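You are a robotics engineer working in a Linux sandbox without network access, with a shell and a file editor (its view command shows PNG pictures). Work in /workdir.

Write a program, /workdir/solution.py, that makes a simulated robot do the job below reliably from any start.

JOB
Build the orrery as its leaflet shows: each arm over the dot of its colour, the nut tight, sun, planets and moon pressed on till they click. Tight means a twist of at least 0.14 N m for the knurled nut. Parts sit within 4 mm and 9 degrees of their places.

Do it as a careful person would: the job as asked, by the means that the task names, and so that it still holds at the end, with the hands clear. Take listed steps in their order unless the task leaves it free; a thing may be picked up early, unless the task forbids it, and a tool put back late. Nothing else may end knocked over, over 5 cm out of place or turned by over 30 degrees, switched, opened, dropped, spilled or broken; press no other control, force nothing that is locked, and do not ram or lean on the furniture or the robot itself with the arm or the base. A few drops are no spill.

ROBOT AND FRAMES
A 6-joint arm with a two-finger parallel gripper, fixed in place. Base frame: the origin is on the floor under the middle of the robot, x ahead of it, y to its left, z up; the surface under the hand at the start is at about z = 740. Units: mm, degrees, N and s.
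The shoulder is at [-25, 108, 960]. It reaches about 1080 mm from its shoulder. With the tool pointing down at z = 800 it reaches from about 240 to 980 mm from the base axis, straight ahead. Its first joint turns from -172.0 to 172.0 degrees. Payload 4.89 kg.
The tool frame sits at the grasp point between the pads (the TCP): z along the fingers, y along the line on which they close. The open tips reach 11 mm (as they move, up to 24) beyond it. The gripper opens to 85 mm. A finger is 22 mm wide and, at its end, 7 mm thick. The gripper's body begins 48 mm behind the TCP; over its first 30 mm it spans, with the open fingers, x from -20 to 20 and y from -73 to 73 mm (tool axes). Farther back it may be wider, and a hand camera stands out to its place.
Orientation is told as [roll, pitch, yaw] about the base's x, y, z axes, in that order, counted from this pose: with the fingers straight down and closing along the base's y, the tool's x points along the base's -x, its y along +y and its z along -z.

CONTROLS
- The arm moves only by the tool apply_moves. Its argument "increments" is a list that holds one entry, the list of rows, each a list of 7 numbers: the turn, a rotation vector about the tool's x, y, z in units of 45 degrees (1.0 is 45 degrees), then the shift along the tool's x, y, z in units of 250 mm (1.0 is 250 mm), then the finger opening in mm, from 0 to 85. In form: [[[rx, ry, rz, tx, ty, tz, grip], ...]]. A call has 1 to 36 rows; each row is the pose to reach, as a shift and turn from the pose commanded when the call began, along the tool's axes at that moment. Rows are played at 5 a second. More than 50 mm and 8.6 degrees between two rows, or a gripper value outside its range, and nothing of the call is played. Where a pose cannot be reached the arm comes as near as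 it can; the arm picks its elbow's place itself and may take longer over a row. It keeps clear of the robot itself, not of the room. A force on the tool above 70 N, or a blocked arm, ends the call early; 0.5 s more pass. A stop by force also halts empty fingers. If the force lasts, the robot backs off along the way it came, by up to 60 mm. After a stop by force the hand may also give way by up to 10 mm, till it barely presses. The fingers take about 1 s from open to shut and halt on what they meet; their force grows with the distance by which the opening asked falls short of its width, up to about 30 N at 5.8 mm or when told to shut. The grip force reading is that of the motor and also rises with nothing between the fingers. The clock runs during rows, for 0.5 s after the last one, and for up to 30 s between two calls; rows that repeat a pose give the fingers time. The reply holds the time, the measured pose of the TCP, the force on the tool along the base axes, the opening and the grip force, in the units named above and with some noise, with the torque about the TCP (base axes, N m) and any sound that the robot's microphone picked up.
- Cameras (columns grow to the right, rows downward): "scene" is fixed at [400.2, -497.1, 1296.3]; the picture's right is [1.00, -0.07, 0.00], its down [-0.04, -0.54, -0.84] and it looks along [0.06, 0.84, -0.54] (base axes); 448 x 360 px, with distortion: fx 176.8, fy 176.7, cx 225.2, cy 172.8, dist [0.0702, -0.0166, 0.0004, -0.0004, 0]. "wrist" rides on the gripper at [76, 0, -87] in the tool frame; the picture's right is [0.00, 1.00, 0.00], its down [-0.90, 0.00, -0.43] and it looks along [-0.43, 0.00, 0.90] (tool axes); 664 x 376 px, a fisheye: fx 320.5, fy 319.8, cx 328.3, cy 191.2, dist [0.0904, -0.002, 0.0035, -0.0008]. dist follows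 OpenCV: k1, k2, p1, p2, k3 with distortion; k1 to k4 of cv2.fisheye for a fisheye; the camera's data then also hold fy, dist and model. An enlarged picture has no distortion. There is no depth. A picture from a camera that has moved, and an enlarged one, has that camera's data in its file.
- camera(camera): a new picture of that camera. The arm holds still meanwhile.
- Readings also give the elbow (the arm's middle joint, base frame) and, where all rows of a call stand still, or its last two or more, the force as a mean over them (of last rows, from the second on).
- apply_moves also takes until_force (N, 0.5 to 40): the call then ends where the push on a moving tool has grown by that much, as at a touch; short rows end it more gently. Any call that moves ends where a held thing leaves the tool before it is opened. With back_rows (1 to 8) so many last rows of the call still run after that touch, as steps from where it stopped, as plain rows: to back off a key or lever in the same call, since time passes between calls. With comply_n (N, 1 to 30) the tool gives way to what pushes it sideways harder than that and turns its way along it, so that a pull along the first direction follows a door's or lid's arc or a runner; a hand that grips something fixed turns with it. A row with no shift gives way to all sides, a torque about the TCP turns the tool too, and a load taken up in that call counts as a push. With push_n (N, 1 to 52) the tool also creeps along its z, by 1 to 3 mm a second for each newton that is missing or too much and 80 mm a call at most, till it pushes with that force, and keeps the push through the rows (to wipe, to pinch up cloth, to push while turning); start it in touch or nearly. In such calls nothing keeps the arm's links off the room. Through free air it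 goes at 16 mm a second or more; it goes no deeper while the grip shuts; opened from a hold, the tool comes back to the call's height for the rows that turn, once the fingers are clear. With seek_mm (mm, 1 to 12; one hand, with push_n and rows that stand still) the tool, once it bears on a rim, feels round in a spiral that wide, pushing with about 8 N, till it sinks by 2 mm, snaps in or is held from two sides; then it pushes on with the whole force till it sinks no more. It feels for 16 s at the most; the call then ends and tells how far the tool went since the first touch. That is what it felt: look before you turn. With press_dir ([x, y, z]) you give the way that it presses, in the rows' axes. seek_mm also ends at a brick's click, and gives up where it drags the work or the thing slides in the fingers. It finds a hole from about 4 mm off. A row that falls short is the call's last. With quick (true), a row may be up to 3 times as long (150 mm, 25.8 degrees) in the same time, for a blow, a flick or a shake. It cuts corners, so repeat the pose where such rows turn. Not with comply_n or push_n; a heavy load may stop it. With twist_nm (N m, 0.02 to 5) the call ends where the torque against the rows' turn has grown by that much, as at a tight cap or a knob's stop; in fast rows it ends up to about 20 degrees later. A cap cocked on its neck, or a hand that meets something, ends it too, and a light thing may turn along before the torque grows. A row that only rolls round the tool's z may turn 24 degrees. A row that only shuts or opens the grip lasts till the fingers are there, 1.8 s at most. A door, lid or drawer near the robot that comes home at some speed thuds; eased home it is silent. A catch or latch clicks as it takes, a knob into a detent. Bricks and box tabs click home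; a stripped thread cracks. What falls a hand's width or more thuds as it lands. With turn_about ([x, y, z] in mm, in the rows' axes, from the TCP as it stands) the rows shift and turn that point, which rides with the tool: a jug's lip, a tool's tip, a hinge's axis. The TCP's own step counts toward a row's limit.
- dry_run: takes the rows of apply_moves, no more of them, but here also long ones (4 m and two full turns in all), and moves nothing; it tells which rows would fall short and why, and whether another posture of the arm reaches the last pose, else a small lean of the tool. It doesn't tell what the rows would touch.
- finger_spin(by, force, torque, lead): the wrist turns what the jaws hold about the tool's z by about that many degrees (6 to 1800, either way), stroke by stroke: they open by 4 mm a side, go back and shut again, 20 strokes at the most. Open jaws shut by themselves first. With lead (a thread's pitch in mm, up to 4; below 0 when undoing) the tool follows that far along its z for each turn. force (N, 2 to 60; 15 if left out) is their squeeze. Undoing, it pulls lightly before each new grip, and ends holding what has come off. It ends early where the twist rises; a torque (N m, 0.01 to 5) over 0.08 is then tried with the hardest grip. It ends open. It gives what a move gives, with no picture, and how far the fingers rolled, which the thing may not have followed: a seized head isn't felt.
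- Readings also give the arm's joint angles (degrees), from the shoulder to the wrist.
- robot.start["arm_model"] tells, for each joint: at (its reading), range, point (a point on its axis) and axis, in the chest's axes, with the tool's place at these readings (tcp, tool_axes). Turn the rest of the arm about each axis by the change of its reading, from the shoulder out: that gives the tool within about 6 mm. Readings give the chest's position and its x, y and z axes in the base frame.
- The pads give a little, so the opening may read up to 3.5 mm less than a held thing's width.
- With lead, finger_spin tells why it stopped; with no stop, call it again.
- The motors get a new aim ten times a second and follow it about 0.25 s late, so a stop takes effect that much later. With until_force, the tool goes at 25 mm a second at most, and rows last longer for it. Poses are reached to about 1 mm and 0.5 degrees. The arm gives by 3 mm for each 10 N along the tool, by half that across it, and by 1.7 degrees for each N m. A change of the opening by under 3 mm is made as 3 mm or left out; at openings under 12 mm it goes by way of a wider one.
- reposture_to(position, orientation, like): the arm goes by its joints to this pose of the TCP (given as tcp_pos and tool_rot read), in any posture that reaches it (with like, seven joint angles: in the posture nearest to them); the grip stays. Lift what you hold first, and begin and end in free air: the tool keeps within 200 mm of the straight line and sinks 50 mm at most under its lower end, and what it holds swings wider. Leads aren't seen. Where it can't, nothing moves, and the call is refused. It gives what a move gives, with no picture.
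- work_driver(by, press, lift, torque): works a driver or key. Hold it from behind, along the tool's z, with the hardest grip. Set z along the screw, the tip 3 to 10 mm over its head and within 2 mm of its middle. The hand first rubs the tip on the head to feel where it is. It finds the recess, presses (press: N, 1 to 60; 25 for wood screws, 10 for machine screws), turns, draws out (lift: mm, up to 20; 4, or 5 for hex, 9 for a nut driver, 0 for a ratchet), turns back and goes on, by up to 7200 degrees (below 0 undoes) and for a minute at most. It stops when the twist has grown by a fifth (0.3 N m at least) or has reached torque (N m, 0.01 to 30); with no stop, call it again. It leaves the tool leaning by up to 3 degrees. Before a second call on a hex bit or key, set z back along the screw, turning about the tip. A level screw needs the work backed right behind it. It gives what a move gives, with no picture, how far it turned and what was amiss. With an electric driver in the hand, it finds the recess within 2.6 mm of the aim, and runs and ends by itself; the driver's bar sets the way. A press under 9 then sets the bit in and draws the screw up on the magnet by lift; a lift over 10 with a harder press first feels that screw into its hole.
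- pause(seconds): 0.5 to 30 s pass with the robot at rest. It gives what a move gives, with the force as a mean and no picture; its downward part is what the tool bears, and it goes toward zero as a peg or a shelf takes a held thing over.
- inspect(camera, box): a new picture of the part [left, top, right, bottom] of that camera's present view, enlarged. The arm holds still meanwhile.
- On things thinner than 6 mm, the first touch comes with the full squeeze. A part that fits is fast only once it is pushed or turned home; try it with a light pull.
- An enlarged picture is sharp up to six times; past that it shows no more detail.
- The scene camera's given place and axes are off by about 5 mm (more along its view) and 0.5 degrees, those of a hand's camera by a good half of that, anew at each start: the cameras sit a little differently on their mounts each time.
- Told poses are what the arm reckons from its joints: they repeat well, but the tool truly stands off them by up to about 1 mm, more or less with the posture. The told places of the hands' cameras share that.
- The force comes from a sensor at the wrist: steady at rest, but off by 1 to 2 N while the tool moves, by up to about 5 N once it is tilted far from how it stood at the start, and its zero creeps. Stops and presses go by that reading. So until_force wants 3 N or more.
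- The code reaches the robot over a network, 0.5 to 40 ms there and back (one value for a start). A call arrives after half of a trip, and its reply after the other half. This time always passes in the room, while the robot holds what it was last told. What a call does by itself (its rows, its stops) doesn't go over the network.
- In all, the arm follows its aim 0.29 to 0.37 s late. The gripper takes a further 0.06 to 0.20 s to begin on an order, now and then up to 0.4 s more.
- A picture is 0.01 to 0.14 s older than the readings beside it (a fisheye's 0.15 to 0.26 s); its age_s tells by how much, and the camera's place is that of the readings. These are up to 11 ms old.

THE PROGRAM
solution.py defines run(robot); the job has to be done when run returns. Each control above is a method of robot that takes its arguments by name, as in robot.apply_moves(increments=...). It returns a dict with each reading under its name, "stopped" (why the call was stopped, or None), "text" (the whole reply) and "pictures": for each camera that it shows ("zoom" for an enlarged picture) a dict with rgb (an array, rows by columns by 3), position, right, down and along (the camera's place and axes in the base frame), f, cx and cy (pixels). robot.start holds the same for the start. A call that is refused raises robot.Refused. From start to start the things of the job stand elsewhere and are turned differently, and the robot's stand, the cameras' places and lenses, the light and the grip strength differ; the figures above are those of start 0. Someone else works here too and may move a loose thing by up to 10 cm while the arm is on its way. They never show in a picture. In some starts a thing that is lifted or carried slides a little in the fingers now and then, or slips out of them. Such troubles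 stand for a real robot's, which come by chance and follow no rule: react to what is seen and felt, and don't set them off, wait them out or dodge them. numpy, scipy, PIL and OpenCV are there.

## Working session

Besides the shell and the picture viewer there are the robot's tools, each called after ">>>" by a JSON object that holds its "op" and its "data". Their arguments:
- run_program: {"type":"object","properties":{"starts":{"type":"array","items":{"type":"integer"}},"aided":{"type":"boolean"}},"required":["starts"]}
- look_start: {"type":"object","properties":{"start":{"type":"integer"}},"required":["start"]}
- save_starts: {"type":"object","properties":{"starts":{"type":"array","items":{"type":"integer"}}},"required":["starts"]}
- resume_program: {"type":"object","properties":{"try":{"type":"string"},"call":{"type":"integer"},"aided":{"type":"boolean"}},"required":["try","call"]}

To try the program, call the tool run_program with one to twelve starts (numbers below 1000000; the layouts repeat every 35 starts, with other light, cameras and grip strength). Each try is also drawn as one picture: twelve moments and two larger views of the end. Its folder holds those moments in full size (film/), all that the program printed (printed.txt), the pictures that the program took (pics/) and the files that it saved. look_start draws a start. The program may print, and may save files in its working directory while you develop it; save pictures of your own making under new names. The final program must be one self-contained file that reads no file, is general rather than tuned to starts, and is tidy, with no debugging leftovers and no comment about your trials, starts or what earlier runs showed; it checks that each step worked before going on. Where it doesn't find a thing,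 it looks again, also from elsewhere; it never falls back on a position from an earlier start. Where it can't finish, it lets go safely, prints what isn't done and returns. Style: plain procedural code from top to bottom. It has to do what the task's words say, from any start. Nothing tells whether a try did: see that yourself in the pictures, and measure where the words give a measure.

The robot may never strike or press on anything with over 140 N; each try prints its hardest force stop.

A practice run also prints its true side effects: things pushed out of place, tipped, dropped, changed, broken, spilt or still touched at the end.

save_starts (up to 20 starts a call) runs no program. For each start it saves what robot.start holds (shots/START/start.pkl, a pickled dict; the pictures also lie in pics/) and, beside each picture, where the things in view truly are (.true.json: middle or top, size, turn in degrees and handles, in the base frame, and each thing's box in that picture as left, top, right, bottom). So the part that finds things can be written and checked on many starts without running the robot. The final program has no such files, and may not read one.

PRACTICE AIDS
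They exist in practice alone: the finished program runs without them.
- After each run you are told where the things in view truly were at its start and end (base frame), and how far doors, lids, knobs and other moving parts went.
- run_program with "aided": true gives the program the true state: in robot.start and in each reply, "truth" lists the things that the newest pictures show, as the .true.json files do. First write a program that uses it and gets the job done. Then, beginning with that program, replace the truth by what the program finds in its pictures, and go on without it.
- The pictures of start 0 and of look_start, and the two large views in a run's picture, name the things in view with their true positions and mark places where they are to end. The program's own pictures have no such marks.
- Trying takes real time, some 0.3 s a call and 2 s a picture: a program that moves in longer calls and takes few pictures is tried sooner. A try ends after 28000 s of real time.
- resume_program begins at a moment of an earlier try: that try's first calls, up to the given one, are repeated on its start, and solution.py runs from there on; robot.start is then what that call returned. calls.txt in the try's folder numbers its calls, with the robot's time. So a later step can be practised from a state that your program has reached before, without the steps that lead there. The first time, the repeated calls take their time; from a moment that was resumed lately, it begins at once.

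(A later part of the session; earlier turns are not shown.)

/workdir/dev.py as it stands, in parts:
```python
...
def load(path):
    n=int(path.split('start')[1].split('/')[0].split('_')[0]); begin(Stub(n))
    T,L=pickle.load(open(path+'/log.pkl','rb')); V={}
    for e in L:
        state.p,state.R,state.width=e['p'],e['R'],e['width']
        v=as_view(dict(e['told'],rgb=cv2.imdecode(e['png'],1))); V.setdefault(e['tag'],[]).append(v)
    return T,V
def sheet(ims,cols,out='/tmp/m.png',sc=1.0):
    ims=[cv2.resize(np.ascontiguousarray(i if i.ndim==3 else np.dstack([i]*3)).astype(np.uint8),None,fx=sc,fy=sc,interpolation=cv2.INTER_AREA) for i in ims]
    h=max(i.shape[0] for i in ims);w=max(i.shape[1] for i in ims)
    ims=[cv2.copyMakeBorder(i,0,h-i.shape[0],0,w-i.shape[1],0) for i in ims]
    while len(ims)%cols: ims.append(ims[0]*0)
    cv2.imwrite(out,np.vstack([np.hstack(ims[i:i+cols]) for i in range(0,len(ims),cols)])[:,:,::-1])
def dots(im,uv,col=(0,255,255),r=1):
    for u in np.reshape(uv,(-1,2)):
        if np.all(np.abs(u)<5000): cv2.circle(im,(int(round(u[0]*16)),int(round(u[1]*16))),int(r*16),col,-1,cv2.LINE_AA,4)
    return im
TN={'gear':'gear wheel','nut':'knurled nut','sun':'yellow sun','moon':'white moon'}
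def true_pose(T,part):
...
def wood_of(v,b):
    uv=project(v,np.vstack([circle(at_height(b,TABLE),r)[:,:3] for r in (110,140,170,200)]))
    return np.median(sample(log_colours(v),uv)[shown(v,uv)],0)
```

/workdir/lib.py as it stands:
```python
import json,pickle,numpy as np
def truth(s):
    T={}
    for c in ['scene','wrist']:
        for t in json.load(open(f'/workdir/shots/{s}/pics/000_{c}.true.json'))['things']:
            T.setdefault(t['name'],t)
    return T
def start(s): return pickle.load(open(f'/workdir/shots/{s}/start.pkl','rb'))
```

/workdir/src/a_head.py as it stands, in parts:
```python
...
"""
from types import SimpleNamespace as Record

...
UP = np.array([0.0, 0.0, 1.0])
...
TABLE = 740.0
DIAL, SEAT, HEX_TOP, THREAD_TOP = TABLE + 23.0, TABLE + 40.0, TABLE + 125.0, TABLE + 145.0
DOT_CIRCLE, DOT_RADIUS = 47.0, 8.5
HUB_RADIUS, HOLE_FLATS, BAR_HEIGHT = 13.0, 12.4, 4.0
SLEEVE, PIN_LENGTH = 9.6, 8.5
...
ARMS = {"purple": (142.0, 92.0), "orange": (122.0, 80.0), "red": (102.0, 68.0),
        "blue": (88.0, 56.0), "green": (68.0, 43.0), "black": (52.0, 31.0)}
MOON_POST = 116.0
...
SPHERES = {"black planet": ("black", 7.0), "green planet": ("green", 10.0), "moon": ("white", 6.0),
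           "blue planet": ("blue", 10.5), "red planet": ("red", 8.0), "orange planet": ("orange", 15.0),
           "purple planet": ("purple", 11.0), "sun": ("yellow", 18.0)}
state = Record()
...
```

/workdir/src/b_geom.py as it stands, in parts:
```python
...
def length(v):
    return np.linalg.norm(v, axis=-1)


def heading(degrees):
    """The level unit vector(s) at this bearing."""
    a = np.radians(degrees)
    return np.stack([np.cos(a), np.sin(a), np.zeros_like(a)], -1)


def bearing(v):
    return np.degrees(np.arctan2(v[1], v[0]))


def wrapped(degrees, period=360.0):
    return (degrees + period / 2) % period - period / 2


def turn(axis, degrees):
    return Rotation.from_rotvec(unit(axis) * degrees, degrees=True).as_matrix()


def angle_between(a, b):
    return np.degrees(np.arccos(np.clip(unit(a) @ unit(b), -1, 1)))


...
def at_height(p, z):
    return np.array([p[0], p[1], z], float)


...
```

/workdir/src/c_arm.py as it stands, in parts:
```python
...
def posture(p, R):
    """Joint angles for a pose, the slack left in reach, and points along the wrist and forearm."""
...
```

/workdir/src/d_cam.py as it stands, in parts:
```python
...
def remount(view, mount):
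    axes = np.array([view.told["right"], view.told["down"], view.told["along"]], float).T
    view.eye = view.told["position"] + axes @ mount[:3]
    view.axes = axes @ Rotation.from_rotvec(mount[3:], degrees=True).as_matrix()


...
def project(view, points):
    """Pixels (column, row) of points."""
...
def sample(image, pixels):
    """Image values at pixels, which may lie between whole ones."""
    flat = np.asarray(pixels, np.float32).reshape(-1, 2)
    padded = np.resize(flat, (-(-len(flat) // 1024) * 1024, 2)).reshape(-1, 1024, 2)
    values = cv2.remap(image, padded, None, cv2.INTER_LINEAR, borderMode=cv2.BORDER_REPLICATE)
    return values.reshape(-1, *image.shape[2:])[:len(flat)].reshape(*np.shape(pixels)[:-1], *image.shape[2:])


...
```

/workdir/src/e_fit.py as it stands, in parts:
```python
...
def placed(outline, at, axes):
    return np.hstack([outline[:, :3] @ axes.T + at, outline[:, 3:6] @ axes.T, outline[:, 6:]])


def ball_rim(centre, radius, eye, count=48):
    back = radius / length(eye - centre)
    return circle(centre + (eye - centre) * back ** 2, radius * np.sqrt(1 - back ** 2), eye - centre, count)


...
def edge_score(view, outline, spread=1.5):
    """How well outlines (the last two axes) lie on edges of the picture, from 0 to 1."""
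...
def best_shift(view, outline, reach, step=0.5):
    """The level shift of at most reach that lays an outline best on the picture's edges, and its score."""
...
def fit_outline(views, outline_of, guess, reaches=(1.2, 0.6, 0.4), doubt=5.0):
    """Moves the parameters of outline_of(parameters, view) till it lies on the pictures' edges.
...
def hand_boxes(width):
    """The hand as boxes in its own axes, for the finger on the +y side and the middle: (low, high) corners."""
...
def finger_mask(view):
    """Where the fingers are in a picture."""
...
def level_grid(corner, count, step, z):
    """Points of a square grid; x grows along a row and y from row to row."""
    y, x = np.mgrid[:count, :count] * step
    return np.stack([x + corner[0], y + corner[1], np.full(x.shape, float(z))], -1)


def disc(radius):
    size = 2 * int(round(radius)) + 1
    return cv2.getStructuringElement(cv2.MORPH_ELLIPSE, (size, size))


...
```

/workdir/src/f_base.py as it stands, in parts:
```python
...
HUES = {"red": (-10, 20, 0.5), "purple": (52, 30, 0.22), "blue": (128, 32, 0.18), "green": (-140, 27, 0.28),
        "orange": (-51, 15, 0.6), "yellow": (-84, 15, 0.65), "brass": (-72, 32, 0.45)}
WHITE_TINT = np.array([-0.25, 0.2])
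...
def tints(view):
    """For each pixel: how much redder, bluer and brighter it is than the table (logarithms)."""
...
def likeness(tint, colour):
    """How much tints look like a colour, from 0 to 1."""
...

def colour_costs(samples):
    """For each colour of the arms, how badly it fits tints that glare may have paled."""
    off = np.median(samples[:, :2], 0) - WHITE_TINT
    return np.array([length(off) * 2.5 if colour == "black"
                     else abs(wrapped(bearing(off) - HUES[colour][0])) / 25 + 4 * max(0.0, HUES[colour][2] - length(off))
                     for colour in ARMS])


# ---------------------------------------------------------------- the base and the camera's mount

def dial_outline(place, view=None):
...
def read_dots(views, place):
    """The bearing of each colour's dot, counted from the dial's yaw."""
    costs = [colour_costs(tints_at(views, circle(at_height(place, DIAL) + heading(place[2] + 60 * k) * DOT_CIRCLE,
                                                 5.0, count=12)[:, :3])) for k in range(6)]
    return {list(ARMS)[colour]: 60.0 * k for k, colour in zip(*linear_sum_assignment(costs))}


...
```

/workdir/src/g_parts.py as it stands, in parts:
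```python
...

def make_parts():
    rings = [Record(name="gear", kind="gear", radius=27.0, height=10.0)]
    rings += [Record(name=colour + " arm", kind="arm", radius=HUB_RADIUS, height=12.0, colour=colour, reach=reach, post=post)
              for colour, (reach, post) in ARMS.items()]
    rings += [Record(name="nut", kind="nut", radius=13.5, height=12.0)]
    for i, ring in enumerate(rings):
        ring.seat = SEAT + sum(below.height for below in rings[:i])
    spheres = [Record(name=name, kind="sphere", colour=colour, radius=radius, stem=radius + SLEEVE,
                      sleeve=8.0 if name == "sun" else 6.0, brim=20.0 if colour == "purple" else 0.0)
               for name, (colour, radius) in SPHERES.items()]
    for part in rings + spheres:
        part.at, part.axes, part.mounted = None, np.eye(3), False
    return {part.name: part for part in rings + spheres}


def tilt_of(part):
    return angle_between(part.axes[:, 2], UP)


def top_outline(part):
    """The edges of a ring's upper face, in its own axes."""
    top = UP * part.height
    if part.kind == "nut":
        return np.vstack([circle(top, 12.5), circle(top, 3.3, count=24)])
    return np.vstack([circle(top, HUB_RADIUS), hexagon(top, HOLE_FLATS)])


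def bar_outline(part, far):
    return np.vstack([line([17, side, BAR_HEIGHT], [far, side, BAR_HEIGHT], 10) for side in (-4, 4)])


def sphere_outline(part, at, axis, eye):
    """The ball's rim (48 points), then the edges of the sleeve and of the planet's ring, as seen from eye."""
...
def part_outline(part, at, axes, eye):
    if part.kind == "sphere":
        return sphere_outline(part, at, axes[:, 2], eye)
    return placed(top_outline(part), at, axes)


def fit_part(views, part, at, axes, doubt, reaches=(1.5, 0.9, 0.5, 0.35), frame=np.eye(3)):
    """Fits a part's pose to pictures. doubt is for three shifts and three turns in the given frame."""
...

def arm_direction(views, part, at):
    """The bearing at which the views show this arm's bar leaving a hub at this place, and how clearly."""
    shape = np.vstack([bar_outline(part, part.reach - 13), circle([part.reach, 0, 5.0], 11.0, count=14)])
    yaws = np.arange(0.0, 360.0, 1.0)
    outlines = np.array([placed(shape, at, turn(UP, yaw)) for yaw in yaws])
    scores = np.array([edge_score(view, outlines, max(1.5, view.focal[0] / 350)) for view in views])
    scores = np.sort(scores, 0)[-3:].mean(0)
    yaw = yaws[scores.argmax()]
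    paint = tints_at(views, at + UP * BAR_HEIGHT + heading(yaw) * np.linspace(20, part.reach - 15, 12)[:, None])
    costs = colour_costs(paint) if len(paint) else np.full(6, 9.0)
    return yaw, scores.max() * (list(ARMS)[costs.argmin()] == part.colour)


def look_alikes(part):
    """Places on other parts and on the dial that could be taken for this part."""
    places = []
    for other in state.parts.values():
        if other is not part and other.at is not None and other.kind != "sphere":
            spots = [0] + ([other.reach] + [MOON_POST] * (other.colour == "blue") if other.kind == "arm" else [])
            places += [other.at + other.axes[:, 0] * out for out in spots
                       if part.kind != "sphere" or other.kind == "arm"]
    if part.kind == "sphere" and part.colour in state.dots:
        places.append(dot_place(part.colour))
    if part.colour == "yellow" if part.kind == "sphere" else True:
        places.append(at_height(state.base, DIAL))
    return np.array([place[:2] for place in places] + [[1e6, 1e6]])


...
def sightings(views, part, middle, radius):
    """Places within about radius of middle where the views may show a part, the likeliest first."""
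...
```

View /tmp/m.png

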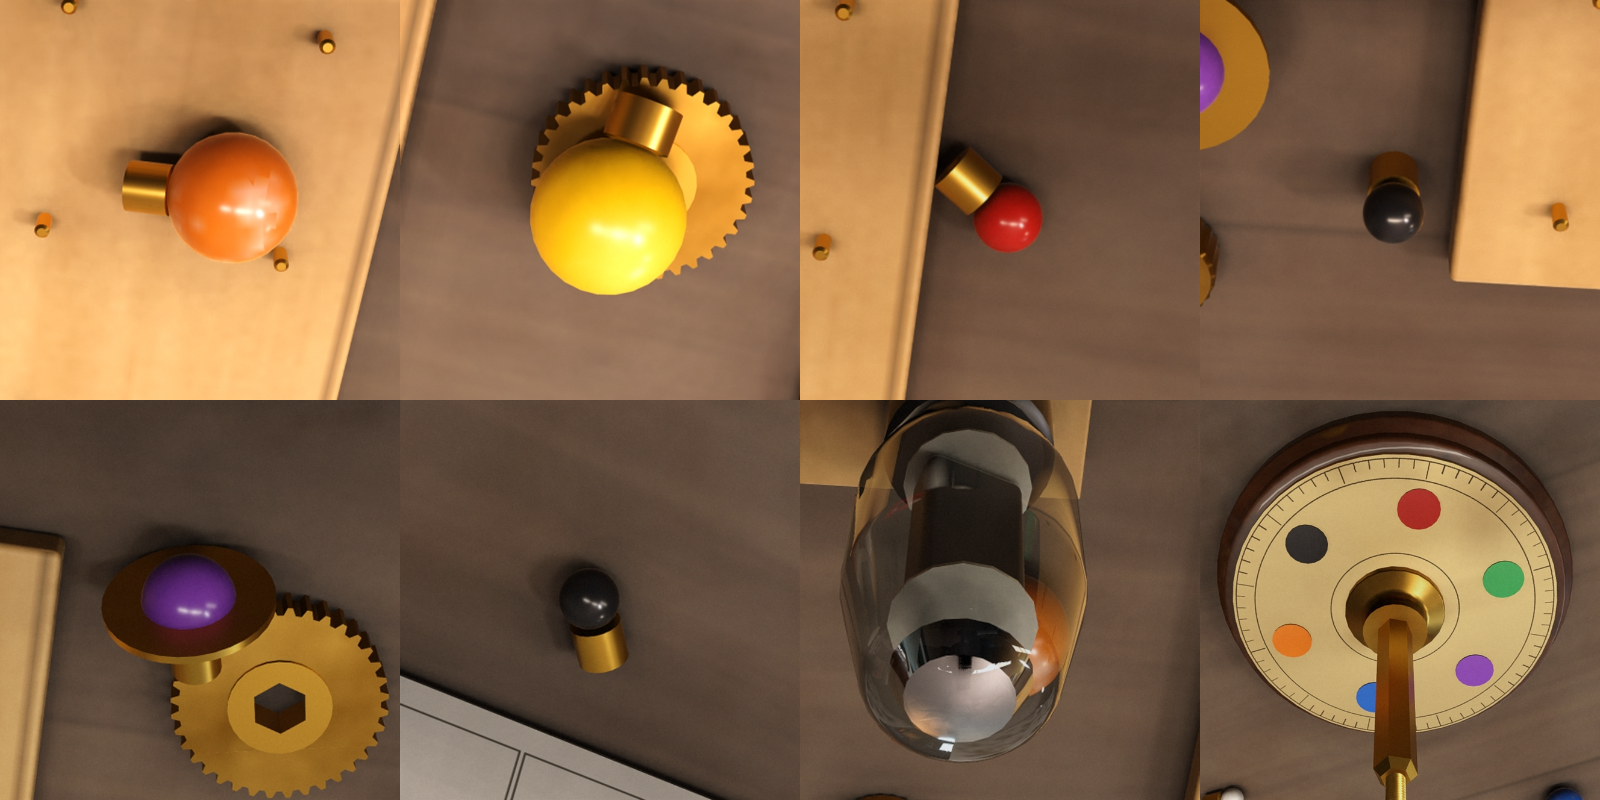

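```bash
cd /workdir && python - <<'E'
import re
s=open('src/f_base.py').read()
old=s[s.index('def colour_costs'):s.index('# ---------------------------------------------------------------- the base and')]
new='''def colour_costs(samples):
    """For each colour of the arms, how badly it fits tints of which glare may have paled many."""
    off = samples[:, :2] - WHITE_TINT
    off = np.median(off[length(off) >= np.quantile(length(off), 0.5)], 0)
    return np.array([length(off) * 2.5 if colour == "black"
                     else abs(wrapped(bearing(off) - HUES[colour][0])) / 25 + 4 * max(0.0, HUES[colour][2] - length(off))
                     for colour in ARMS])


'''
open('src/f_base.py','w').write(s.replace(old,new))
s=open('src/g_parts.py').read()
s=s.replace('''def arm_direction(''','''def fit_sphere(views, part, at):
    """The pose of a sphere whose ball is near at, and how well the views bear it out."""
    def evidence(at, axes):
        total = 0
        for view in views:
            outlines = np.array([sphere_outline(part, at, one[:, 2], view.eye)[48:] for one in axes])
            total = total + (edge_score(view, outlines, view.focal[0] / 600) - 0.25) * outlines[..., 6].sum(-1)
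            sleeves = at - axes[:, None, :, 2] * (part.radius + np.array([3.0, 5.0, 7.0]))[:, None]
            brass = likeness(sample(tints(view), project(view, sleeves)), "brass").mean(1)
            total = total + (brass - 0.5) * outlines[:, 28:44, 6].sum(-1) / 2
        return total

    at, _ = fit_outline(views, lambda x, view: ball_rim(x, part.radius, view.eye), at, (3.5, 2.0, 1.0, 0.5), 10.0)
    lying = np.array([turn(UP, yaw) @ turn([0, 1, 0], tilt) for tilt in (45, 60, 75, 90, 105) for yaw in range(0, 360, 8)])
    fits = [fit_part(views, part, at, np.eye(3), [3, 3, 3, 0.01, 0.01, 0.01])]
    fits += [fit_part(views, part, at, lying[i], [3, 3, 3, 15, 15, 15]) for i in np.argsort(-evidence(at, lying))[:3]]
    merits = [evidence(at, axes[None])[0] + 100 * quality + 6 * (i == 0) for i, (at, axes, quality) in enumerate(fits)]
    return fits[int(np.argmax(merits))]


def fit_ring(views, part, at, yaw):
    """The pose of a ring that lies flat near at, and how well the views bear it out."""
    def outline_of(x, view):
        bar = [bar_outline(part, part.reach - 13)] if part.kind == "arm" else []
        return placed(np.vstack([top_outline(part)] + bar), x[:3], turn(UP, x[3]))

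    at = at + best_shift(views[0], placed(top_outline(part)[:40], at, np.eye(3)), 2.5)[0]
    if part.kind == "gear":
        yaw = max(np.arange(0.0, 60.0, 3.0), key=lambda a: sum(edge_score(view, outline_of([*at, a], view)) for view in views))
    x, quality = fit_outline(views, outline_of, [*at, yaw], (1.5, 0.9, 0.5, 0.35), np.array([4, 4, 1.0, 5]))
    return x[:3], turn(UP, x[3]), quality


def arm_direction(''')
open('src/g_parts.py','w').write(s)
E
cat > t_fit.py <<'E'
from dev import *
MOUNT=pickle.load(open('mount.pkl','rb')); BASE=pickle.load(open('base.pkl','rb'))
ims=[]
for n in (2,3,7,13,24):
    T,V=load(f'runs/011_start{n}'); b=BASE[n]
    for v in sum(V.values(),[]): remount(v,MOUNT[n])
    state.base=b[[0,1,3]]; state.wood=wood_of(V['wide'][2],b); state.dots=read_dots(V['base'],state.base)
    state.parts=make_parts(); print(n)
    for p in state.parts.values():
        tp=true_pose(T,p); vs=V.get(TN.get(p.name,p.name))
        if p.kind=='arm' or not vs: continue
        t0=time.time(); S=sightings(vs,p,tp[0]+[3,-4,0],50)
        if not S: print('  ',p.name,'no sighting'); continue
        at,ax,q=fit_sphere(vs,p,S[0].at) if p.kind=='sphere' else fit_ring(vs,p,S[0].at,S[0].yaw)
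        print(f'  {p.name:14s} s{S[0].score:.2f} q{q:.2f}',at-tp[0],f'ang {angle_between(ax[:,2],tp[1][:,2]):.0f} tilt {angle_between(ax[:,2],UP):.0f}',round(time.time()-t0,1))
        if q<.8 or p.name=='purple planet':
          for v in vs:
            o=part_outline(p,at,ax,v.eye); ims.append(dots(v.rgb.copy(),project(v,o[o[:,6]>0,:3]),r=2)[132:532,132:532])
sheet(ims,8,sc=.6)
E
python t_fit.py
```

```text
2
   gear no sighting
  nut            s0.94 q1.00 [ 0.23  0.11 -1.  ] ang 0 tilt 0 0.1
  black planet   s0.63 q0.85 [-0.01  0.47 -0.57] ang 0 tilt 85 1.1
  green planet   s0.85 q0.98 [ 0.02  0.46 -0.65] ang 2 tilt 76 1.2
  moon           s0.85 q0.93 [-0.06  0.32 -1.  ] ang 2 tilt 86 1.0
  blue planet    s0.76 q0.92 [-0.14  0.36 -1.07] ang 0 tilt 76 1.1
  red planet     s0.85 q0.97 [ 0.28  0.24 -0.56] ang 1 tilt 81 1.2
  orange planet  s0.52 q0.94 [-0.05 -0.06 -1.09] ang 1 tilt 78 1.1
  purple planet  s0.86 q0.99 [-0.3   0.74 -0.04] ang 0 tilt 0 1.4
  sun            s0.80 q0.64 [-0.15  0.89 -1.41] ang 5 tilt 60 1.2
3
  gear           s0.54 q0.78 [-0.04  0.24 -0.31] ang 0 tilt 0 0.1
  nut            s0.92 q1.00 [ 0.08 -0.2  -0.2 ] ang 0 tilt 0 0.1
  black planet   s0.69 q0.87 [ 0.07 -0.33  0.31] ang 1 tilt 84 1.1
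  green planet   s0.75 q0.80 [-0.07  0.08 -0.3 ] ang 2 tilt 76 1.1
  moon           s0.85 q0.90 [-0.73 -0.01 -0.83] ang 1 tilt 87 1.0
  blue planet    s0.78 q0.81 [-0.14  0.41 -0.6 ] ang 1 tilt 75 1.1
  red planet     s0.85 q0.82 [ 0.05  0.27 -0.9 ] ang 0 tilt 82 1.0
  orange planet  s0.63 q0.99 [ 4.05  6.64 -0.46] ang 116 tilt 68 1.1
  purple planet  s0.86 q1.00 [-0.23 -0.03  0.23] ang 0 tilt 0 1.4
  sun            s0.81 q0.64 [ -0.49 -10.    -0.21] ang 148 tilt 107 1.1
7
  gear           s0.47 q1.00 [ 0.58 -0.17 -0.19] ang 0 tilt 0 0.1
  nut            s0.89 q1.00 [ 0.14  0.59 -0.31] ang 0 tilt 0 0.1
  black planet   s0.59 q0.79 [ 0.34  0.4  -0.63] ang 22 tilt 63 1.0
  green planet   s0.65 q0.73 [-3.82  9.21 -0.12] ang 155 tilt 77 1.0
  moon           s0.85 q0.96 [ 0.28  0.16 -1.32] ang 1 tilt 87 1.0
  blue planet    s0.72 q0.87 [ 0.44 -0.05 -0.92] ang 1 tilt 110 1.1
  red planet     s0.85 q0.99 [ 0.13 -0.44 -0.55] ang 0 tilt 82 1.0
  orange planet  s0.64 q1.00 [ 0.04 -0.65 -1.11] ang 0 tilt 77 1.1
  purple planet  s0.86 q1.00 [ 0.   -0.36  0.56] ang 0 tilt 0 1.4
  sun            s0.82 q0.99 [-0.32  0.81 -0.61] ang 0 tilt 77 1.0
13
  gear           s0.52 q0.99 [-0.01 -0.76 -0.03] ang 0 tilt 0 0.1
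  nut            s0.62 q0.97 [ 0.07 -0.5  -0.16] ang 0 tilt 0 0.1
  black planet   s0.66 q0.89 [-0.04 -0.93 -0.45] ang 0 tilt 85 1.1
  green planet   s0.85 q0.92 [-0.26 -1.12 -0.64] ang 1 tilt 78 1.0
  moon           s0.84 q0.84 [-0.66 -0.69 -1.19] ang 3 tilt 85 1.1
  blue planet    s0.76 q0.99 [ 0.31 -1.11 -1.04] ang 1 tilt 76 1.1
  red planet     s0.70 q0.72 [1.35 0.02 0.13] ang 18 tilt 84 1.2
  orange planet  s0.33 q0.63 [-0.17  0.05 -0.68] ang 77 tilt 0 1.0
  purple planet  s0.75 q0.88 [-4.38 -9.44 -0.55] ang 152 tilt 76 1.5
  sun            s0.82 q0.94 [-0.12 -0.   -1.41] ang 0 tilt 77 1.1
24
  gear           s0.34 q0.55 [ 0.45  0.64 -0.13] ang 0 tilt 0 0.1
  nut            s0.67 q0.85 [ 0.51  0.05 -0.27] ang 0 tilt 0 0.1
  black planet   s0.62 q0.86 [-0.19  0.11 -0.32] ang 0 tilt 0 1.1
  green planet   s0.85 q0.97 [0.16 0.27 0.21] ang 1 tilt 77 1.1
  moon           s0.83 q0.87 [ 0.24  1.05 -1.39] ang 1 tilt 88 1.1
  blue planet    s0.78 q0.83 [ 1.2   0.41 -0.49] ang 5 tilt 72 1.1
  red planet     s0.85 q0.91 [ 0.43  0.15 -0.44] ang 0 tilt 82 1.0
  orange planet  s0.54 q0.95 [ 0.26  0.55 -0.52] ang 1 tilt 77 1.2
  purple planet  s0.85 q0.94 [0.1  0.11 0.68] ang 0 tilt 0 1.3
  sun            s0.81 q0.95 [ 0.59 -0.47 -0.34] ang 13 tilt 70 1.1
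```

View /tmp/m.png

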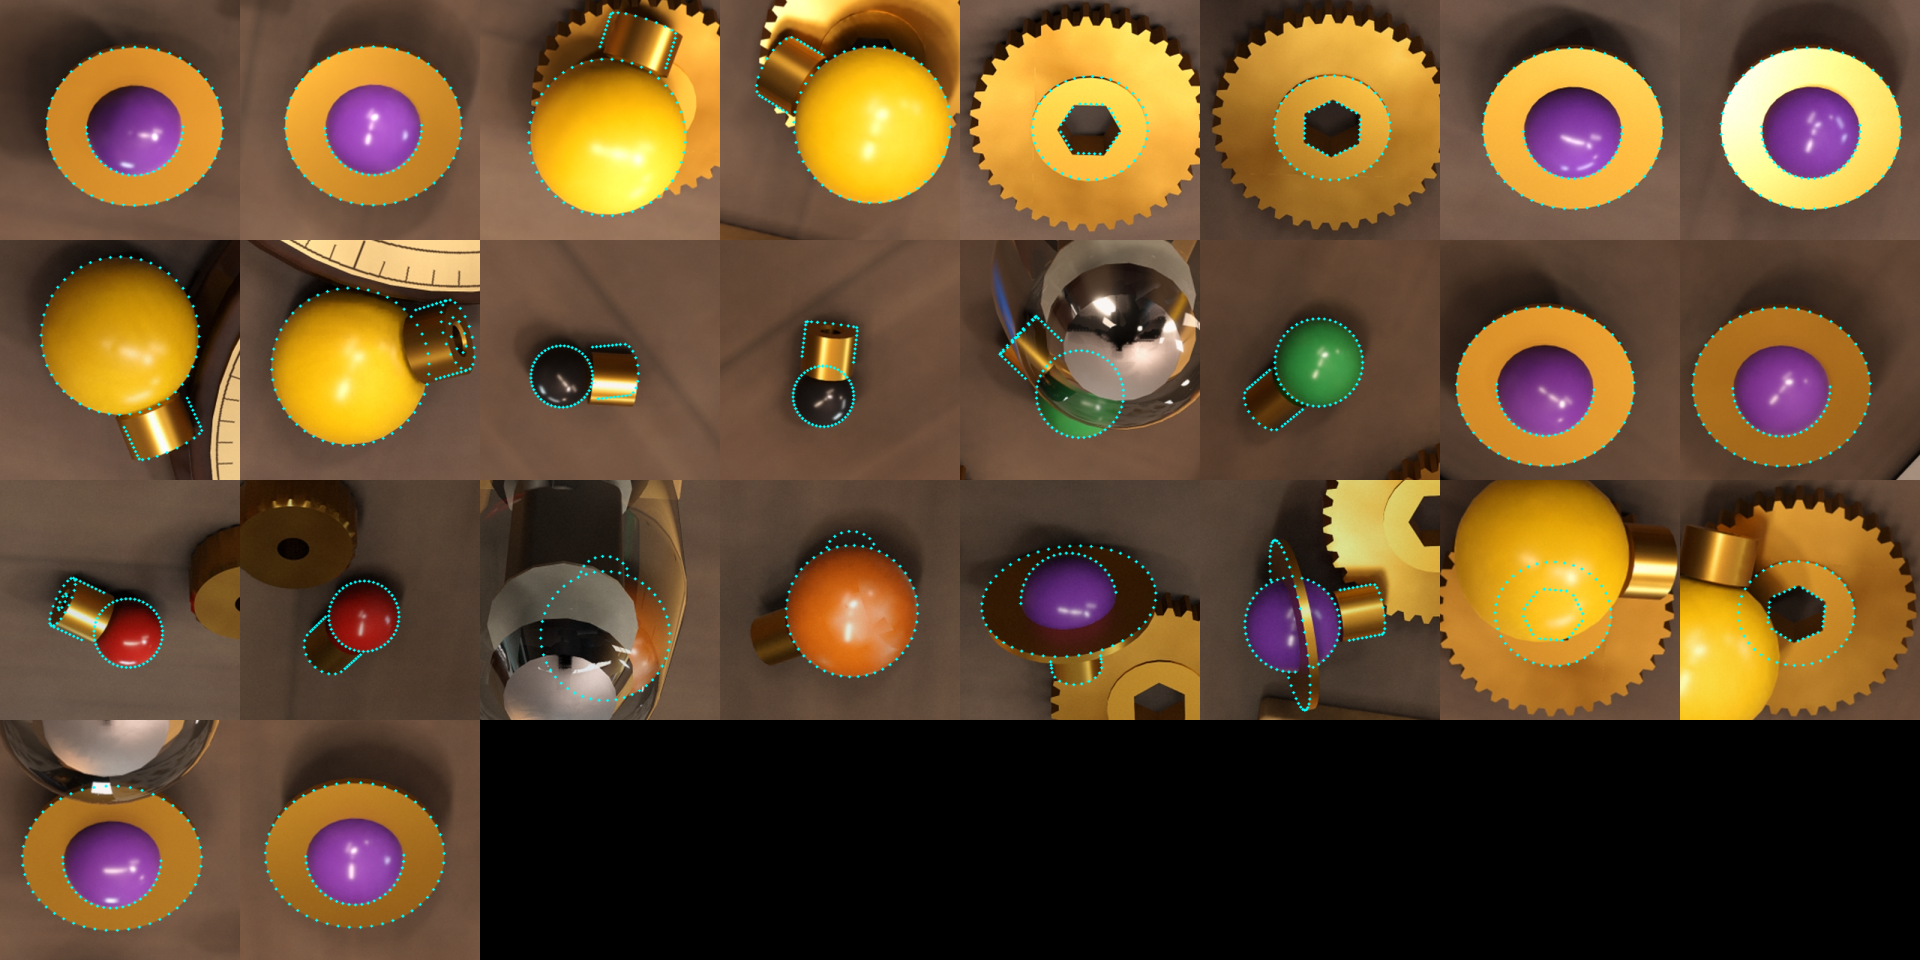

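```bash
cd /workdir && python - <<'E'
s=open('src/g_parts.py').read()
old=s[s.index('def fit_sphere('):s.index('def fit_ring(')]
new='''def sleeve_foot(part, at, tilt):
    """The height of the lowest point of a sphere's sleeve."""
    return at[2] - part.stem * np.cos(np.radians(tilt)) - part.sleeve * np.sin(np.radians(tilt))


def fit_sphere(views, part, at):
    """The pose of a sphere whose ball is near at, and how well the views bear it out."""
    def evidence(at, axes):
        foot = sleeve_foot(part, at, angle_between(axes[:, :, 2], UP)) - TABLE
        total = 10 * np.minimum(foot + 1.5, 0) - 1.5 * np.clip(foot, 0, 4)
        for view in views:
            outlines = np.array([sphere_outline(part, at, one[:, 2], view.eye)[48:] for one in axes])
            total += (edge_score(view, outlines, view.focal[0] / 600) - 0.25) * outlines[..., 6].sum(-1)
            sleeves = at - axes[:, None, :, 2] * (part.radius + np.array([3.0, 5.0, 7.0]))[:, None]
            brass = likeness(sample(tints(view), project(view, sleeves)), "brass").mean(1)
            total += (brass - 0.5) * outlines[:, 28:44, 6].sum(-1) / 2
        return total

    at, _ = fit_outline(views, lambda x, view: ball_rim(x, part.radius, view.eye), at, (3.5, 2.0, 1.0, 0.5), 10.0)
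    lying = np.array([turn(UP, yaw) @ turn([0, 1, 0], tilt) for tilt in (45, 58, 68, 77, 86, 97, 109) for yaw in range(0, 360, 6)])
    fits = [fit_part(views, part, at, np.eye(3), [3, 3, 3, 0.01, 0.01, 0.01])]
    fits += [fit_part(views, part, at, lying[i], [2, 2, 2, 4, 4, 6], (1.0, 0.6, 0.35))
             for i in np.argsort(-evidence(at, lying))[:4]]
    merits = [evidence(at, axes[None])[0] + 60 * quality + 6 * (i == 0) for i, (at, axes, quality) in enumerate(fits)]
    return fits[int(np.argmax(merits))]


'''
s=s.replace(old,new)
old=s[s.index('def make_parts'):s.index('def tilt_of')]
new='''def drum(radius, low, high, x=0.0):
    """Points on an upright cylinder."""
    flat = np.mgrid[-radius:radius:2.0, -radius:radius:2.0, 0:1].reshape(3, -1).T
    rim = heading(np.linspace(0, 360, int(3 * radius) + 3)) * radius
    return [x, 0, 0] + np.vstack([flat[length(flat) < radius] + UP * z for z in (low, high)]
                                 + [rim + UP * z for z in np.linspace(low, high, int((high - low) / 6) + 2)])


def globe(radius, count):
    """Points on a ball."""
    z = np.linspace(-1, 1, count)[:, None]
    return radius * (heading(137.508 * np.arange(count)) * np.sqrt(1 - z ** 2) + UP * z)


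def make_arm(colour):
    reach, height = ARMS[colour]
    posts = [reach] + [MOON_POST] * (colour == "blue")
    shape = [drum(HUB_RADIUS, 0, 12), drum(11, 0, 7, reach)] + [drum(6, 0, height, x) for x in posts]
    shape += [drum(4, 0, BAR_HEIGHT, x) for x in np.arange(15, posts[-1], 5.0)]
    return Record(name=colour + " arm", kind="arm", colour=colour, width=2 * HUB_RADIUS, height=12.0,
                  reach=reach, posts=posts, shape=np.vstack(shape))


def make_sphere(name):
    colour, radius = SPHERES[name]
    stem, sleeve, brim = radius + SLEEVE, 8.0 if name == "sun" else 6.0, 20.0 if colour == "purple" else 0.0
    shape = [globe(0.96 * radius, int(4 * radius ** 2)), drum(sleeve, -stem, -radius), drum(max(brim, 1.0), -0.8, 0.8)]
    return Record(name=name, kind="sphere", colour=colour, width=2 * max(radius, brim), radius=radius, stem=stem,
                  sleeve=sleeve, brim=brim, shape=np.vstack(shape))


def make_parts():
    """The parts by name, in the order in which they are mounted."""
    rings = [Record(name="gear", kind="gear", width=54.0, height=10.0, shape=np.vstack([drum(27, 0, 6), drum(13, 0, 10)])),
             *map(make_arm, ARMS), Record(name="nut", kind="nut", width=27.0, height=12.0, shape=drum(13.5, 0, 12))]
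    for i, ring in enumerate(rings):
        ring.seat = SEAT + sum(below.height for below in rings[:i])
    parts = rings + [make_sphere(name) for name in SPHERES]
    for part in parts:
        part.at, part.axes, part.mounted = None, np.eye(3), False
    return {part.name: part for part in parts}


def cloud(part, at, axes):
    return part.shape @ axes.T + at


def mounted_pose(part):
    """Where a part belongs on the orrery."""
    if part.kind != "sphere":
        return at_height(state.base, part.seat), turn(UP, state.base[2] + (state.dots[part.colour] if part.kind == "arm" else 0))
    return pin_place(part) + UP * (part.stem - PIN_LENGTH), np.eye(3)


def pin_place(part):
    """The top of the pin that takes a sphere."""
    if part.name == "sun":
        return at_height(state.base, THREAD_TOP)
    colour, out = ("blue", MOON_POST) if part.name == "moon" else (part.colour, ARMS[part.colour][0])
    return at_height(state.base, PIN_TOP) + heading(state.base[2] + state.dots[colour]) * out


'''
s=s.replace(old,new)
s=s.replace('''spots = [0] + ([other.reach] + [MOON_POST] * (other.colour == "blue") if other.kind == "arm" else [])''','''spots = [0] + (other.posts if other.kind == "arm" else [])''')
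open('src/g_parts.py','w').write(s)
s=open('src/a_head.py').read()
s=s.replace("DIAL, SEAT, HEX_TOP, THREAD_TOP = TABLE + 23.0, TABLE + 40.0, TABLE + 125.0, TABLE + 145.0","DIAL, SEAT, HEX_TOP, PIN_TOP, THREAD_TOP = TABLE + np.array([23.0, 40.0, 125.0, 142.0, 145.0])")
s=s.replace("from types import","from functools import lru_cache\nfrom types import")
open('src/a_head.py','w').write(s)
E
cat > src/h_map.py <<'E'
# ---------------------------------------------------------------- what stands in the way
# Maps hold, for each cell of the table, the height of what stands there, or 0.

CELL, MAP_CELLS = 2.0, 720
LEVELS = np.array([0, 4, 9, 14, 20, 26, 33, 41, 50, 60, 72, 86, 100, 115, 130, 150, 180, 220, 260, 300.0])
BASE_SHAPE = np.vstack([drum(78, TABLE, DIAL), drum(20, DIAL, SEAT), drum(7, SEAT, THREAD_TOP)])


def cells(points):
    index = np.clip(((points[..., :2] - state.corner) / CELL + 0.5).astype(int), 0, MAP_CELLS - 1)
    return index[..., 1], index[..., 0]


def cells_behind(view, mask, heights):
    """For each height over the table, the cells in line with the camera and a mask of its picture."""
    pixels = project(view, level_grid(view.eye[:2] - 900, 900, CELL, TABLE)).astype(np.float32)
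    flat = cv2.remap(mask.astype(np.uint8), pixels, None, cv2.INTER_NEAREST)
    covered = []
    for scale in (view.eye[2] - TABLE) / (view.eye[2] - TABLE - heights):
        offset = ((state.corner - view.eye[:2]) * scale + 900) / CELL
        covered.append(cv2.warpAffine(flat, np.c_[np.eye(2) * scale, offset], (MAP_CELLS, MAP_CELLS),
                                      flags=cv2.INTER_NEAREST | cv2.WARP_INVERSE_MAP))
    return np.array(covered)


def map_clutter(views):
    """Maps the bare table, and how high things may stand: as high as no view sees past them to the table or a board."""
    state.corner = state.base[:2] - MAP_CELLS * CELL / 2
    empty, bare, seen = 0, 0, 0
    for view in views:
        tint, clear = tints(view), cv2.dilate(finger_mask(view), disc(6)) == 0
        table = clear & (length(tint[..., :2]) < 0.085) & (tint[..., 2] > -0.75) & (tint[..., 2] < 0.42)
        board = clear & (length((tint[..., :2] - [0.04, -0.42]) / [0.16, 0.24]) < 1) & (tint[..., 2] > -0.6)
        table = cv2.morphologyEx(table.astype(np.uint8), cv2.MORPH_OPEN, disc(3))
        board = cv2.morphologyEx(board.astype(np.uint8), cv2.MORPH_OPEN, disc(view.focal[0] / 45))
        to_table = cells_behind(view, table, LEVELS)
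        empty = empty + to_table + cells_behind(view, board, LEVELS) * (LEVELS >= 14)[:, None, None]
        bare, seen = bare + to_table[0], seen + cells_behind(view, clear, LEVELS[:1])[0]
    solid = np.cumprod(empty == 0, 0)[:-1] * (seen > 0)
    heights = LEVELS[solid.sum(0)].astype(np.float32)
    heights = np.minimum(heights, 150 + CELL * cv2.distanceTransform((heights > 50).astype(np.uint8), cv2.DIST_L2, 3))
    heights = np.maximum(heights, cv2.morphologyEx(heights * (heights > 50), cv2.MORPH_CLOSE, disc(5)))
    state.clutter = (TABLE + heights) * (heights > 0)
    state.table = bare > 0.4 * seen
    forget_clutter(BASE_SHAPE + at_height(state.base, 0))


def forget_clutter(points):
    """Takes a thing whose place is known off the map of the clutter."""
    under = np.zeros(state.clutter.shape, np.uint8)
    under[cells(points)] = 1
    under = cv2.dilate(under, disc(2)) > 0
    state.clutter[under], state.table[under] = 0, True


def height_map(without=None, built=()):
    """The clutter, the base and the parts, but for one; those in built are taken as mounted."""
    heights = state.clutter.copy()
    clouds = [BASE_SHAPE + at_height(state.base, 0)]
    for part in state.parts.values():
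        if part is not without and (part.mounted or part.name in built):
            clouds.append(cloud(part, *mounted_pose(part)))
        elif part is not without and part is not state.held and part.at is not None:
            clouds.append(cloud(part, part.at, part.axes))
    points = np.vstack(clouds)
    np.maximum.at(heights, cells(points), points[:, 2])
    return heights


def widened(heights, margin):
    grown = cv2.dilate(heights, disc(margin / CELL))
    return grown + 0.7 * margin * (grown > 0)


def obstacles(without=None, built=()):
    """Height maps with ever wider margins, each with what it costs to touch it."""
    heights = height_map(without, built)
    return [(10.0, np.maximum(widened(heights, 1.5), TABLE + 0.9)), (3.0, widened(heights, 4.0)),
            (1.0, widened(heights, 8.0)), (0.4, widened(heights, 16.0))]


def box_points(low, high, step):
    counts = (np.subtract(high, low) / step).astype(int) + 2
    points = np.stack(np.meshgrid(*map(np.linspace, low, high, counts)), -1).reshape(-1, 3)
    return points[np.any((points == low) | (points == high), 1)]


@lru_cache
def hand_shape(*widths):
    """Points on the hand in its own axes, with the fingers at each of these openings."""
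    half = [box_points(low, high, 4.0 if i < 2 else 7.0) for width in widths for i, (low, high) in enumerate(hand_boxes(width))]
    half += [box_points([-22, 0, -88], [22, 56 + max(widths) / 4, -48], 7.0),
             box_points([40, 0, -124], [103, 17, -80], 7.0), box_points([-61, 0, -124], [-38, 18, -80], 7.0)]
    half = np.vstack(half)
    return np.vstack([half, half * [1, -1, 1], drum(43, -200, -86)[::7]])


LINK_SHAPE = globe(60.0, 24)


def crowding(maps, p, R, body):
    """How near the arm and the points of body (in the tool's axes) come to things; 10 or more is a touch."""
    chain = posture(p, R).chain
    links = np.linspace(chain[:-1], chain[1:], 5).reshape(-1, 1, 3) + LINK_SHAPE
    points = np.vstack([p + body @ R.T, links.reshape(-1, 3)])
    where, cost = cells(points), 0.0
    for weight, heights in maps:
        depth = np.clip(heights[where] - points[:, 2], 0, 40)
        cost += weight * (min(depth.max() * 3, 1) + depth.sum() / 2000)
    return cost


def free_spots(heights, room, near):
    """Places of bare table with room round them, well within reach and clear of the orrery, the nearest first."""
    grid = level_grid(state.corner, MAP_CELLS, CELL, TABLE)[::6, ::6]
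    free = CELL * cv2.distanceTransform((state.table & (heights == 0)).astype(np.uint8), cv2.DIST_L2, 5)[::6, ::6]
    reach, aside = length((grid - state.arm.origin)[..., :2]), length(grid[..., :2] - state.base[:2])
    points = grid[(free > room) & (reach > 400) & (reach < 900) & (aside > 120) & (aside < 420)]
    spots = []
    while len(points) and len(spots) < 24:
        spots.append(points[length(points[:, :2] - near[:2]).argmin()])
        points = points[length(points - spots[-1]) > 35]
    return spots


E
cat > t_map.py <<'E'
from dev import *
MOUNT=pickle.load(open('mount.pkl','rb')); BASE=pickle.load(open('base.pkl','rb'))
ims=[]
for n in (2,3,7,13,24):
    T,V=load(f'runs/011_start{n}'); b=BASE[n]
    for v in sum(V.values(),[]): remount(v,MOUNT[n])
    state.base=b[[0,1,3]]; state.wood=wood_of(V['wide'][2],b); state.dots=read_dots(V['base'],state.base); state.held=None
    state.parts=make_parts(); t0=time.time()
    map_clutter(V['wide']+V['survey']); print(time.time()-t0)
    for p in state.parts.values():
        S=sightings(V['survey'],p,b,560); tp=true_pose(T,p)
        if not S or length((S[0].at-tp[0])[:2])>12: print(n,p.name,[(round(float(s.score),2),round(length((s.at-tp[0])[:2]))) for s in S[:4]])
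        p.at,p.axes=tp; forget_clutter(cloud(p,*tp))
    h=height_map()
    im=cv2.applyColorMap((np.clip(h-TABLE,0,340)**.5*13.8).astype(np.uint8),cv2.COLORMAP_TURBO)[:,:,::-1].copy()
    im[(h==0)&~state.table]=90
    for s in free_spots(height_map(built=state.parts),45,b): dots(im,(s[:2]-state.corner)/CELL,(255,255,255),2)
    ims.append(im[::-1][60:660,60:660])
print(len(hand_shape(26.,36.)))
sheet(ims,3,sc=1)
E
python t_fit.py | awk '{ if ($0 ~ /ang ([5-9]|[1-9][0-9])/ || $0 ~ /^[0-9]/) print }'; python t_map.py
```

```text
2
3
  orange planet  s0.63 q0.99 [ 4.04  6.64 -0.44] ang 116 tilt 68 1.2
  sun            s0.81 q0.77 [ -0.49 -10.04  -0.22] ang 149 tilt 106 1.2
7
  green planet   s0.65 q0.72 [-3.81  9.21 -0.12] ang 155 tilt 77 1.1
13
  red planet     s0.70 q0.73 [1.32 0.04 0.15] ang 18 tilt 83 1.2
  orange planet  s0.33 q0.64 [-0.16  0.04 -0.69] ang 82 tilt 69 1.3
  purple planet  s0.75 q0.89 [-4.37 -9.44 -0.56] ang 152 tilt 76 1.7
24
  sun            s0.81 q0.95 [ 0.59 -0.47 -0.33] ang 13 tilt 70 1.2
4.501149654388428
2 gear [(0.29, 479), (0.28, 706), (0.26, 694), (0.23, 271)]
2 black planet [(0.67, 490), (0.63, 619), (0.62, 477), (0.43, 2)]
4.363423824310303
4.580878257751465
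4.645355224609375
13 purple planet [(0.78, 12), (0.3, 321), (0.23, 322), (0.23, 328)]
5.49678111076355
24 black planet [(0.47, 316), (0.45, 1), (0.45, 325), (0.41, 259)]
5283
```

View /tmp/m.png

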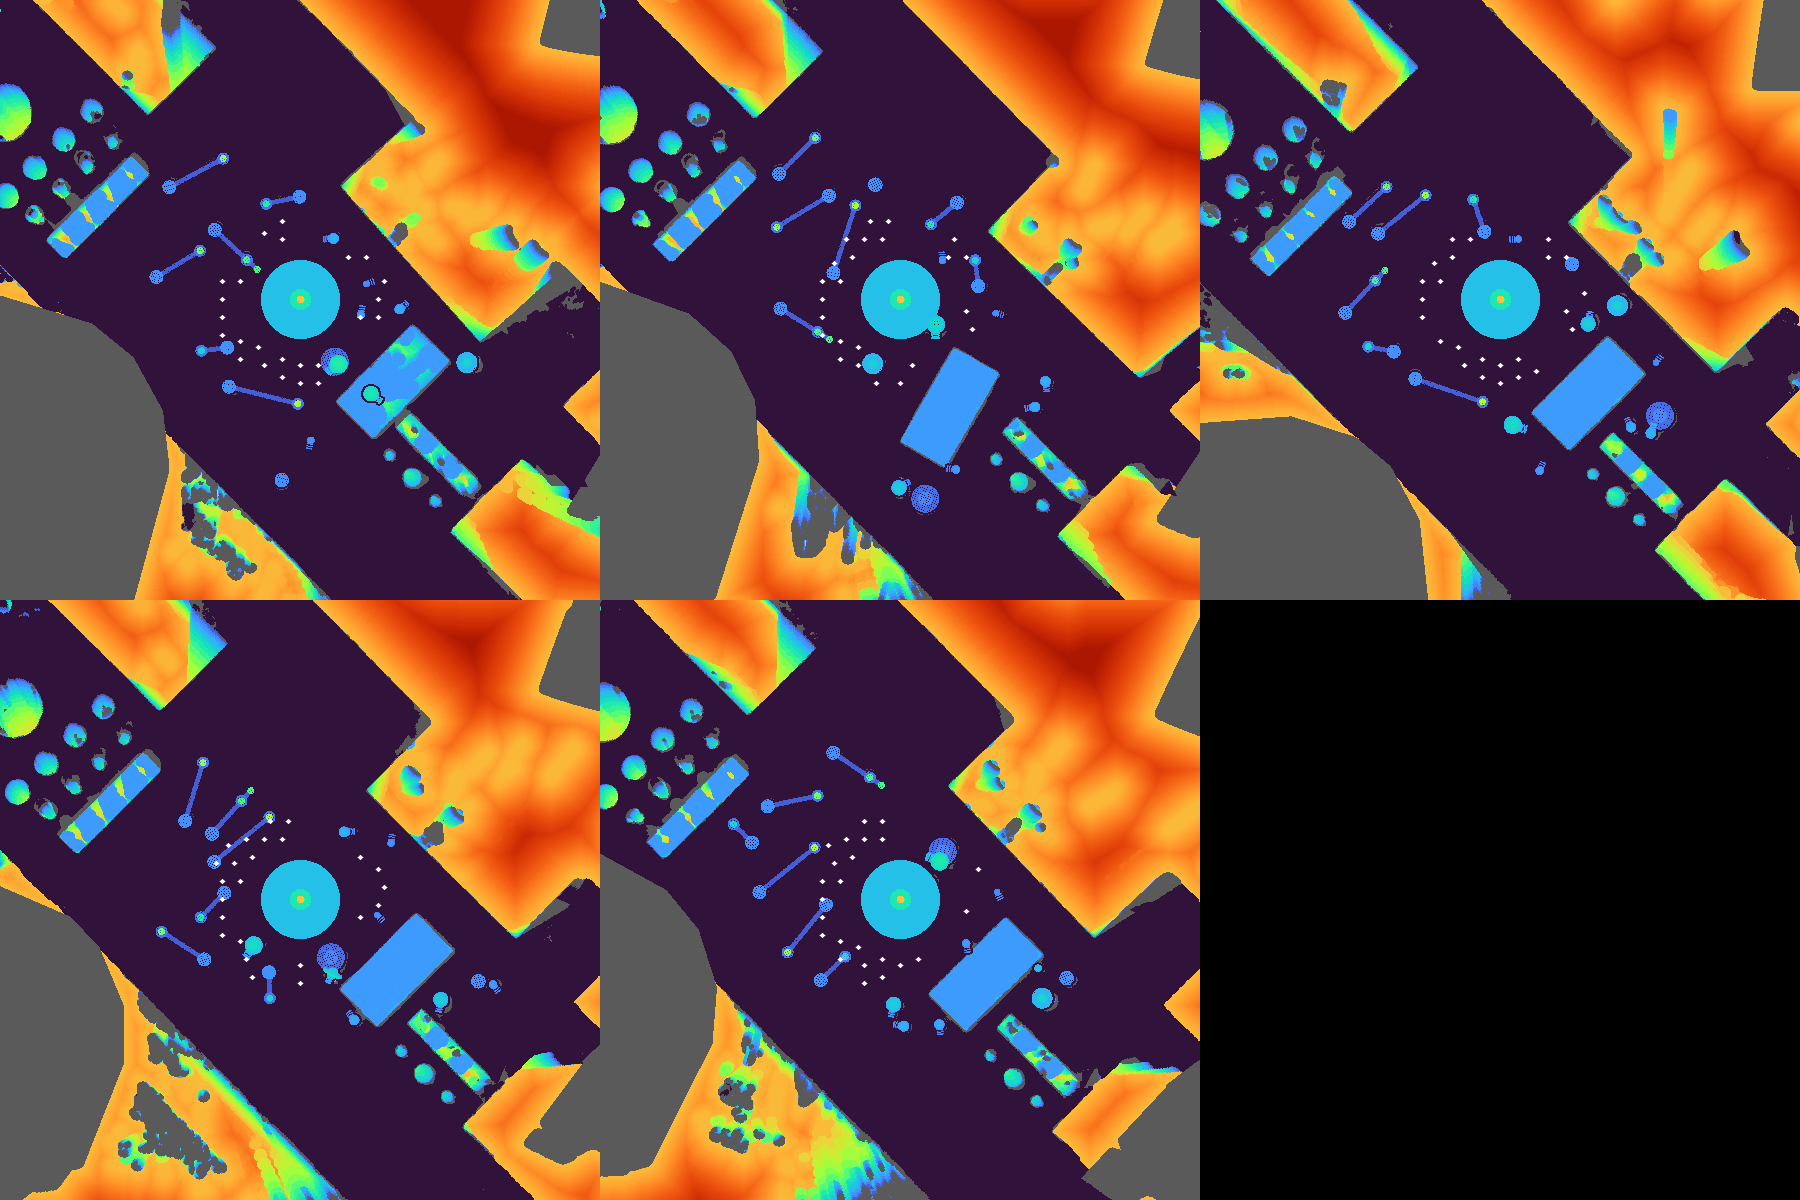

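```bash
cd /workdir && python - <<'E'
s=open('src/h_map.py').read()
old=s[s.index('def map_clutter'):s.index('def forget_clutter')]
new='''def map_clutter(views):
    """Maps the bare table, and how high things may stand: as high as few views see past them to the table or a board."""
    state.corner = state.base[:2] - MAP_CELLS * CELL / 2
    empty, seen = 0, 0
    for view in views:
        tint, clear = tints(view), cv2.dilate(finger_mask(view), disc(6)) == 0
        table = (length(tint[..., :2]) < 0.085) & (tint[..., 2] > -0.75) & (tint[..., 2] < 0.42)
        board = (length((tint[..., :2] - [0.04, -0.42]) / [0.16, 0.26]) < 1) & (tint[..., 2] > -0.6)
        table = cv2.morphologyEx(table.astype(np.uint8), cv2.MORPH_OPEN, disc(view.focal[0] / 90))
        board = cv2.morphologyEx(board.astype(np.uint8), cv2.MORPH_OPEN, disc(view.focal[0] / 45))
        behind = cells_behind(view, clear * (1 + np.where(table, 2, board)))
        empty = empty + (behind >= np.where(LEVELS < 14, 3, 2)[:, None, None]).astype(np.uint8)
        seen = seen + (behind > 0).astype(np.uint8)
    solid = (empty < np.where(LEVELS < 14, 0.2, VOTE)[:, None, None] * seen)
    heights = (solid[:-1] * solid[0] * LEVELS[1:, None, None]).max(0).astype(np.float32)
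    heights = np.minimum(heights, 150 + CELL * cv2.distanceTransform((heights > 50).astype(np.uint8), cv2.DIST_L2, 3))
    heights = np.maximum(heights, cv2.morphologyEx(heights * (heights > 50), cv2.MORPH_CLOSE, disc(5)))
    state.clutter = (TABLE + heights) * (heights > 0)
    state.table = empty[0] > 0.4 * seen[0]
    forget_clutter(BASE_SHAPE + at_height(state.base, 0))


'''
s=s.replace(old,new)
s=s.replace('''def cells_behind(view, mask, heights):
    """For each height over the table, the cells in line with the camera and a mask of its picture."""''','''def cells_behind(view, labels):
    """For each level and cell, the label of the pixel that lies in line with it."""''').replace("mask.astype(np.uint8), pixels","labels.astype(np.uint8), pixels").replace("TABLE - heights):","TABLE - LEVELS):")
open('src/h_map.py','w').write(s)
E
cat > t_map.py <<'E'
from dev import *
MOUNT=pickle.load(open('mount.pkl','rb')); BASE=pickle.load(open('base.pkl','rb'))
ims=[]
for VOTE in (.3,.5):
  for n in (2,7,13):
    T,V=load(f'runs/011_start{n}'); b=BASE[n]
    for v in sum(V.values(),[]): remount(v,MOUNT[n])
    state.base=b[[0,1,3]]; state.wood=wood_of(V['wide'][2],b); state.dots=read_dots(V['base'],state.base); state.held=None
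    state.parts=make_parts(); t0=time.time()
    map_clutter(V['wide']+V['survey']); print(time.time()-t0)
    for p in state.parts.values():
        tp=true_pose(T,p)
        p.at,p.axes=tp; forget_clutter(cloud(p,*tp))
    h=height_map()
    im=cv2.applyColorMap((np.clip(h-TABLE,0,340)**.5*13.8).astype(np.uint8),cv2.COLORMAP_TURBO)[:,:,::-1].copy()
    im[(h==0)&~state.table]=90
    ims.append(im[::-1][60:660,60:660])
sheet(ims,3,sc=1)
E
python t_map.py
```

```text
Traceback (most recent call last):
  File "/workdir/t_map.py", line 10, in <module>
    map_clutter(V['wide']+V['survey']); print(time.time()-t0)
    ~~~~~~~~~~~^^^^^^^^^^^^^^^^^^^^^^^
  File "/workdir/src/h_map.py", line 39, in map_clutter
    solid = (empty < np.where(LEVELS < 14, 0.2, VOTE)[:, None, None] * seen)
                                                ^^^^
NameError: name 'VOTE' is not defined
```

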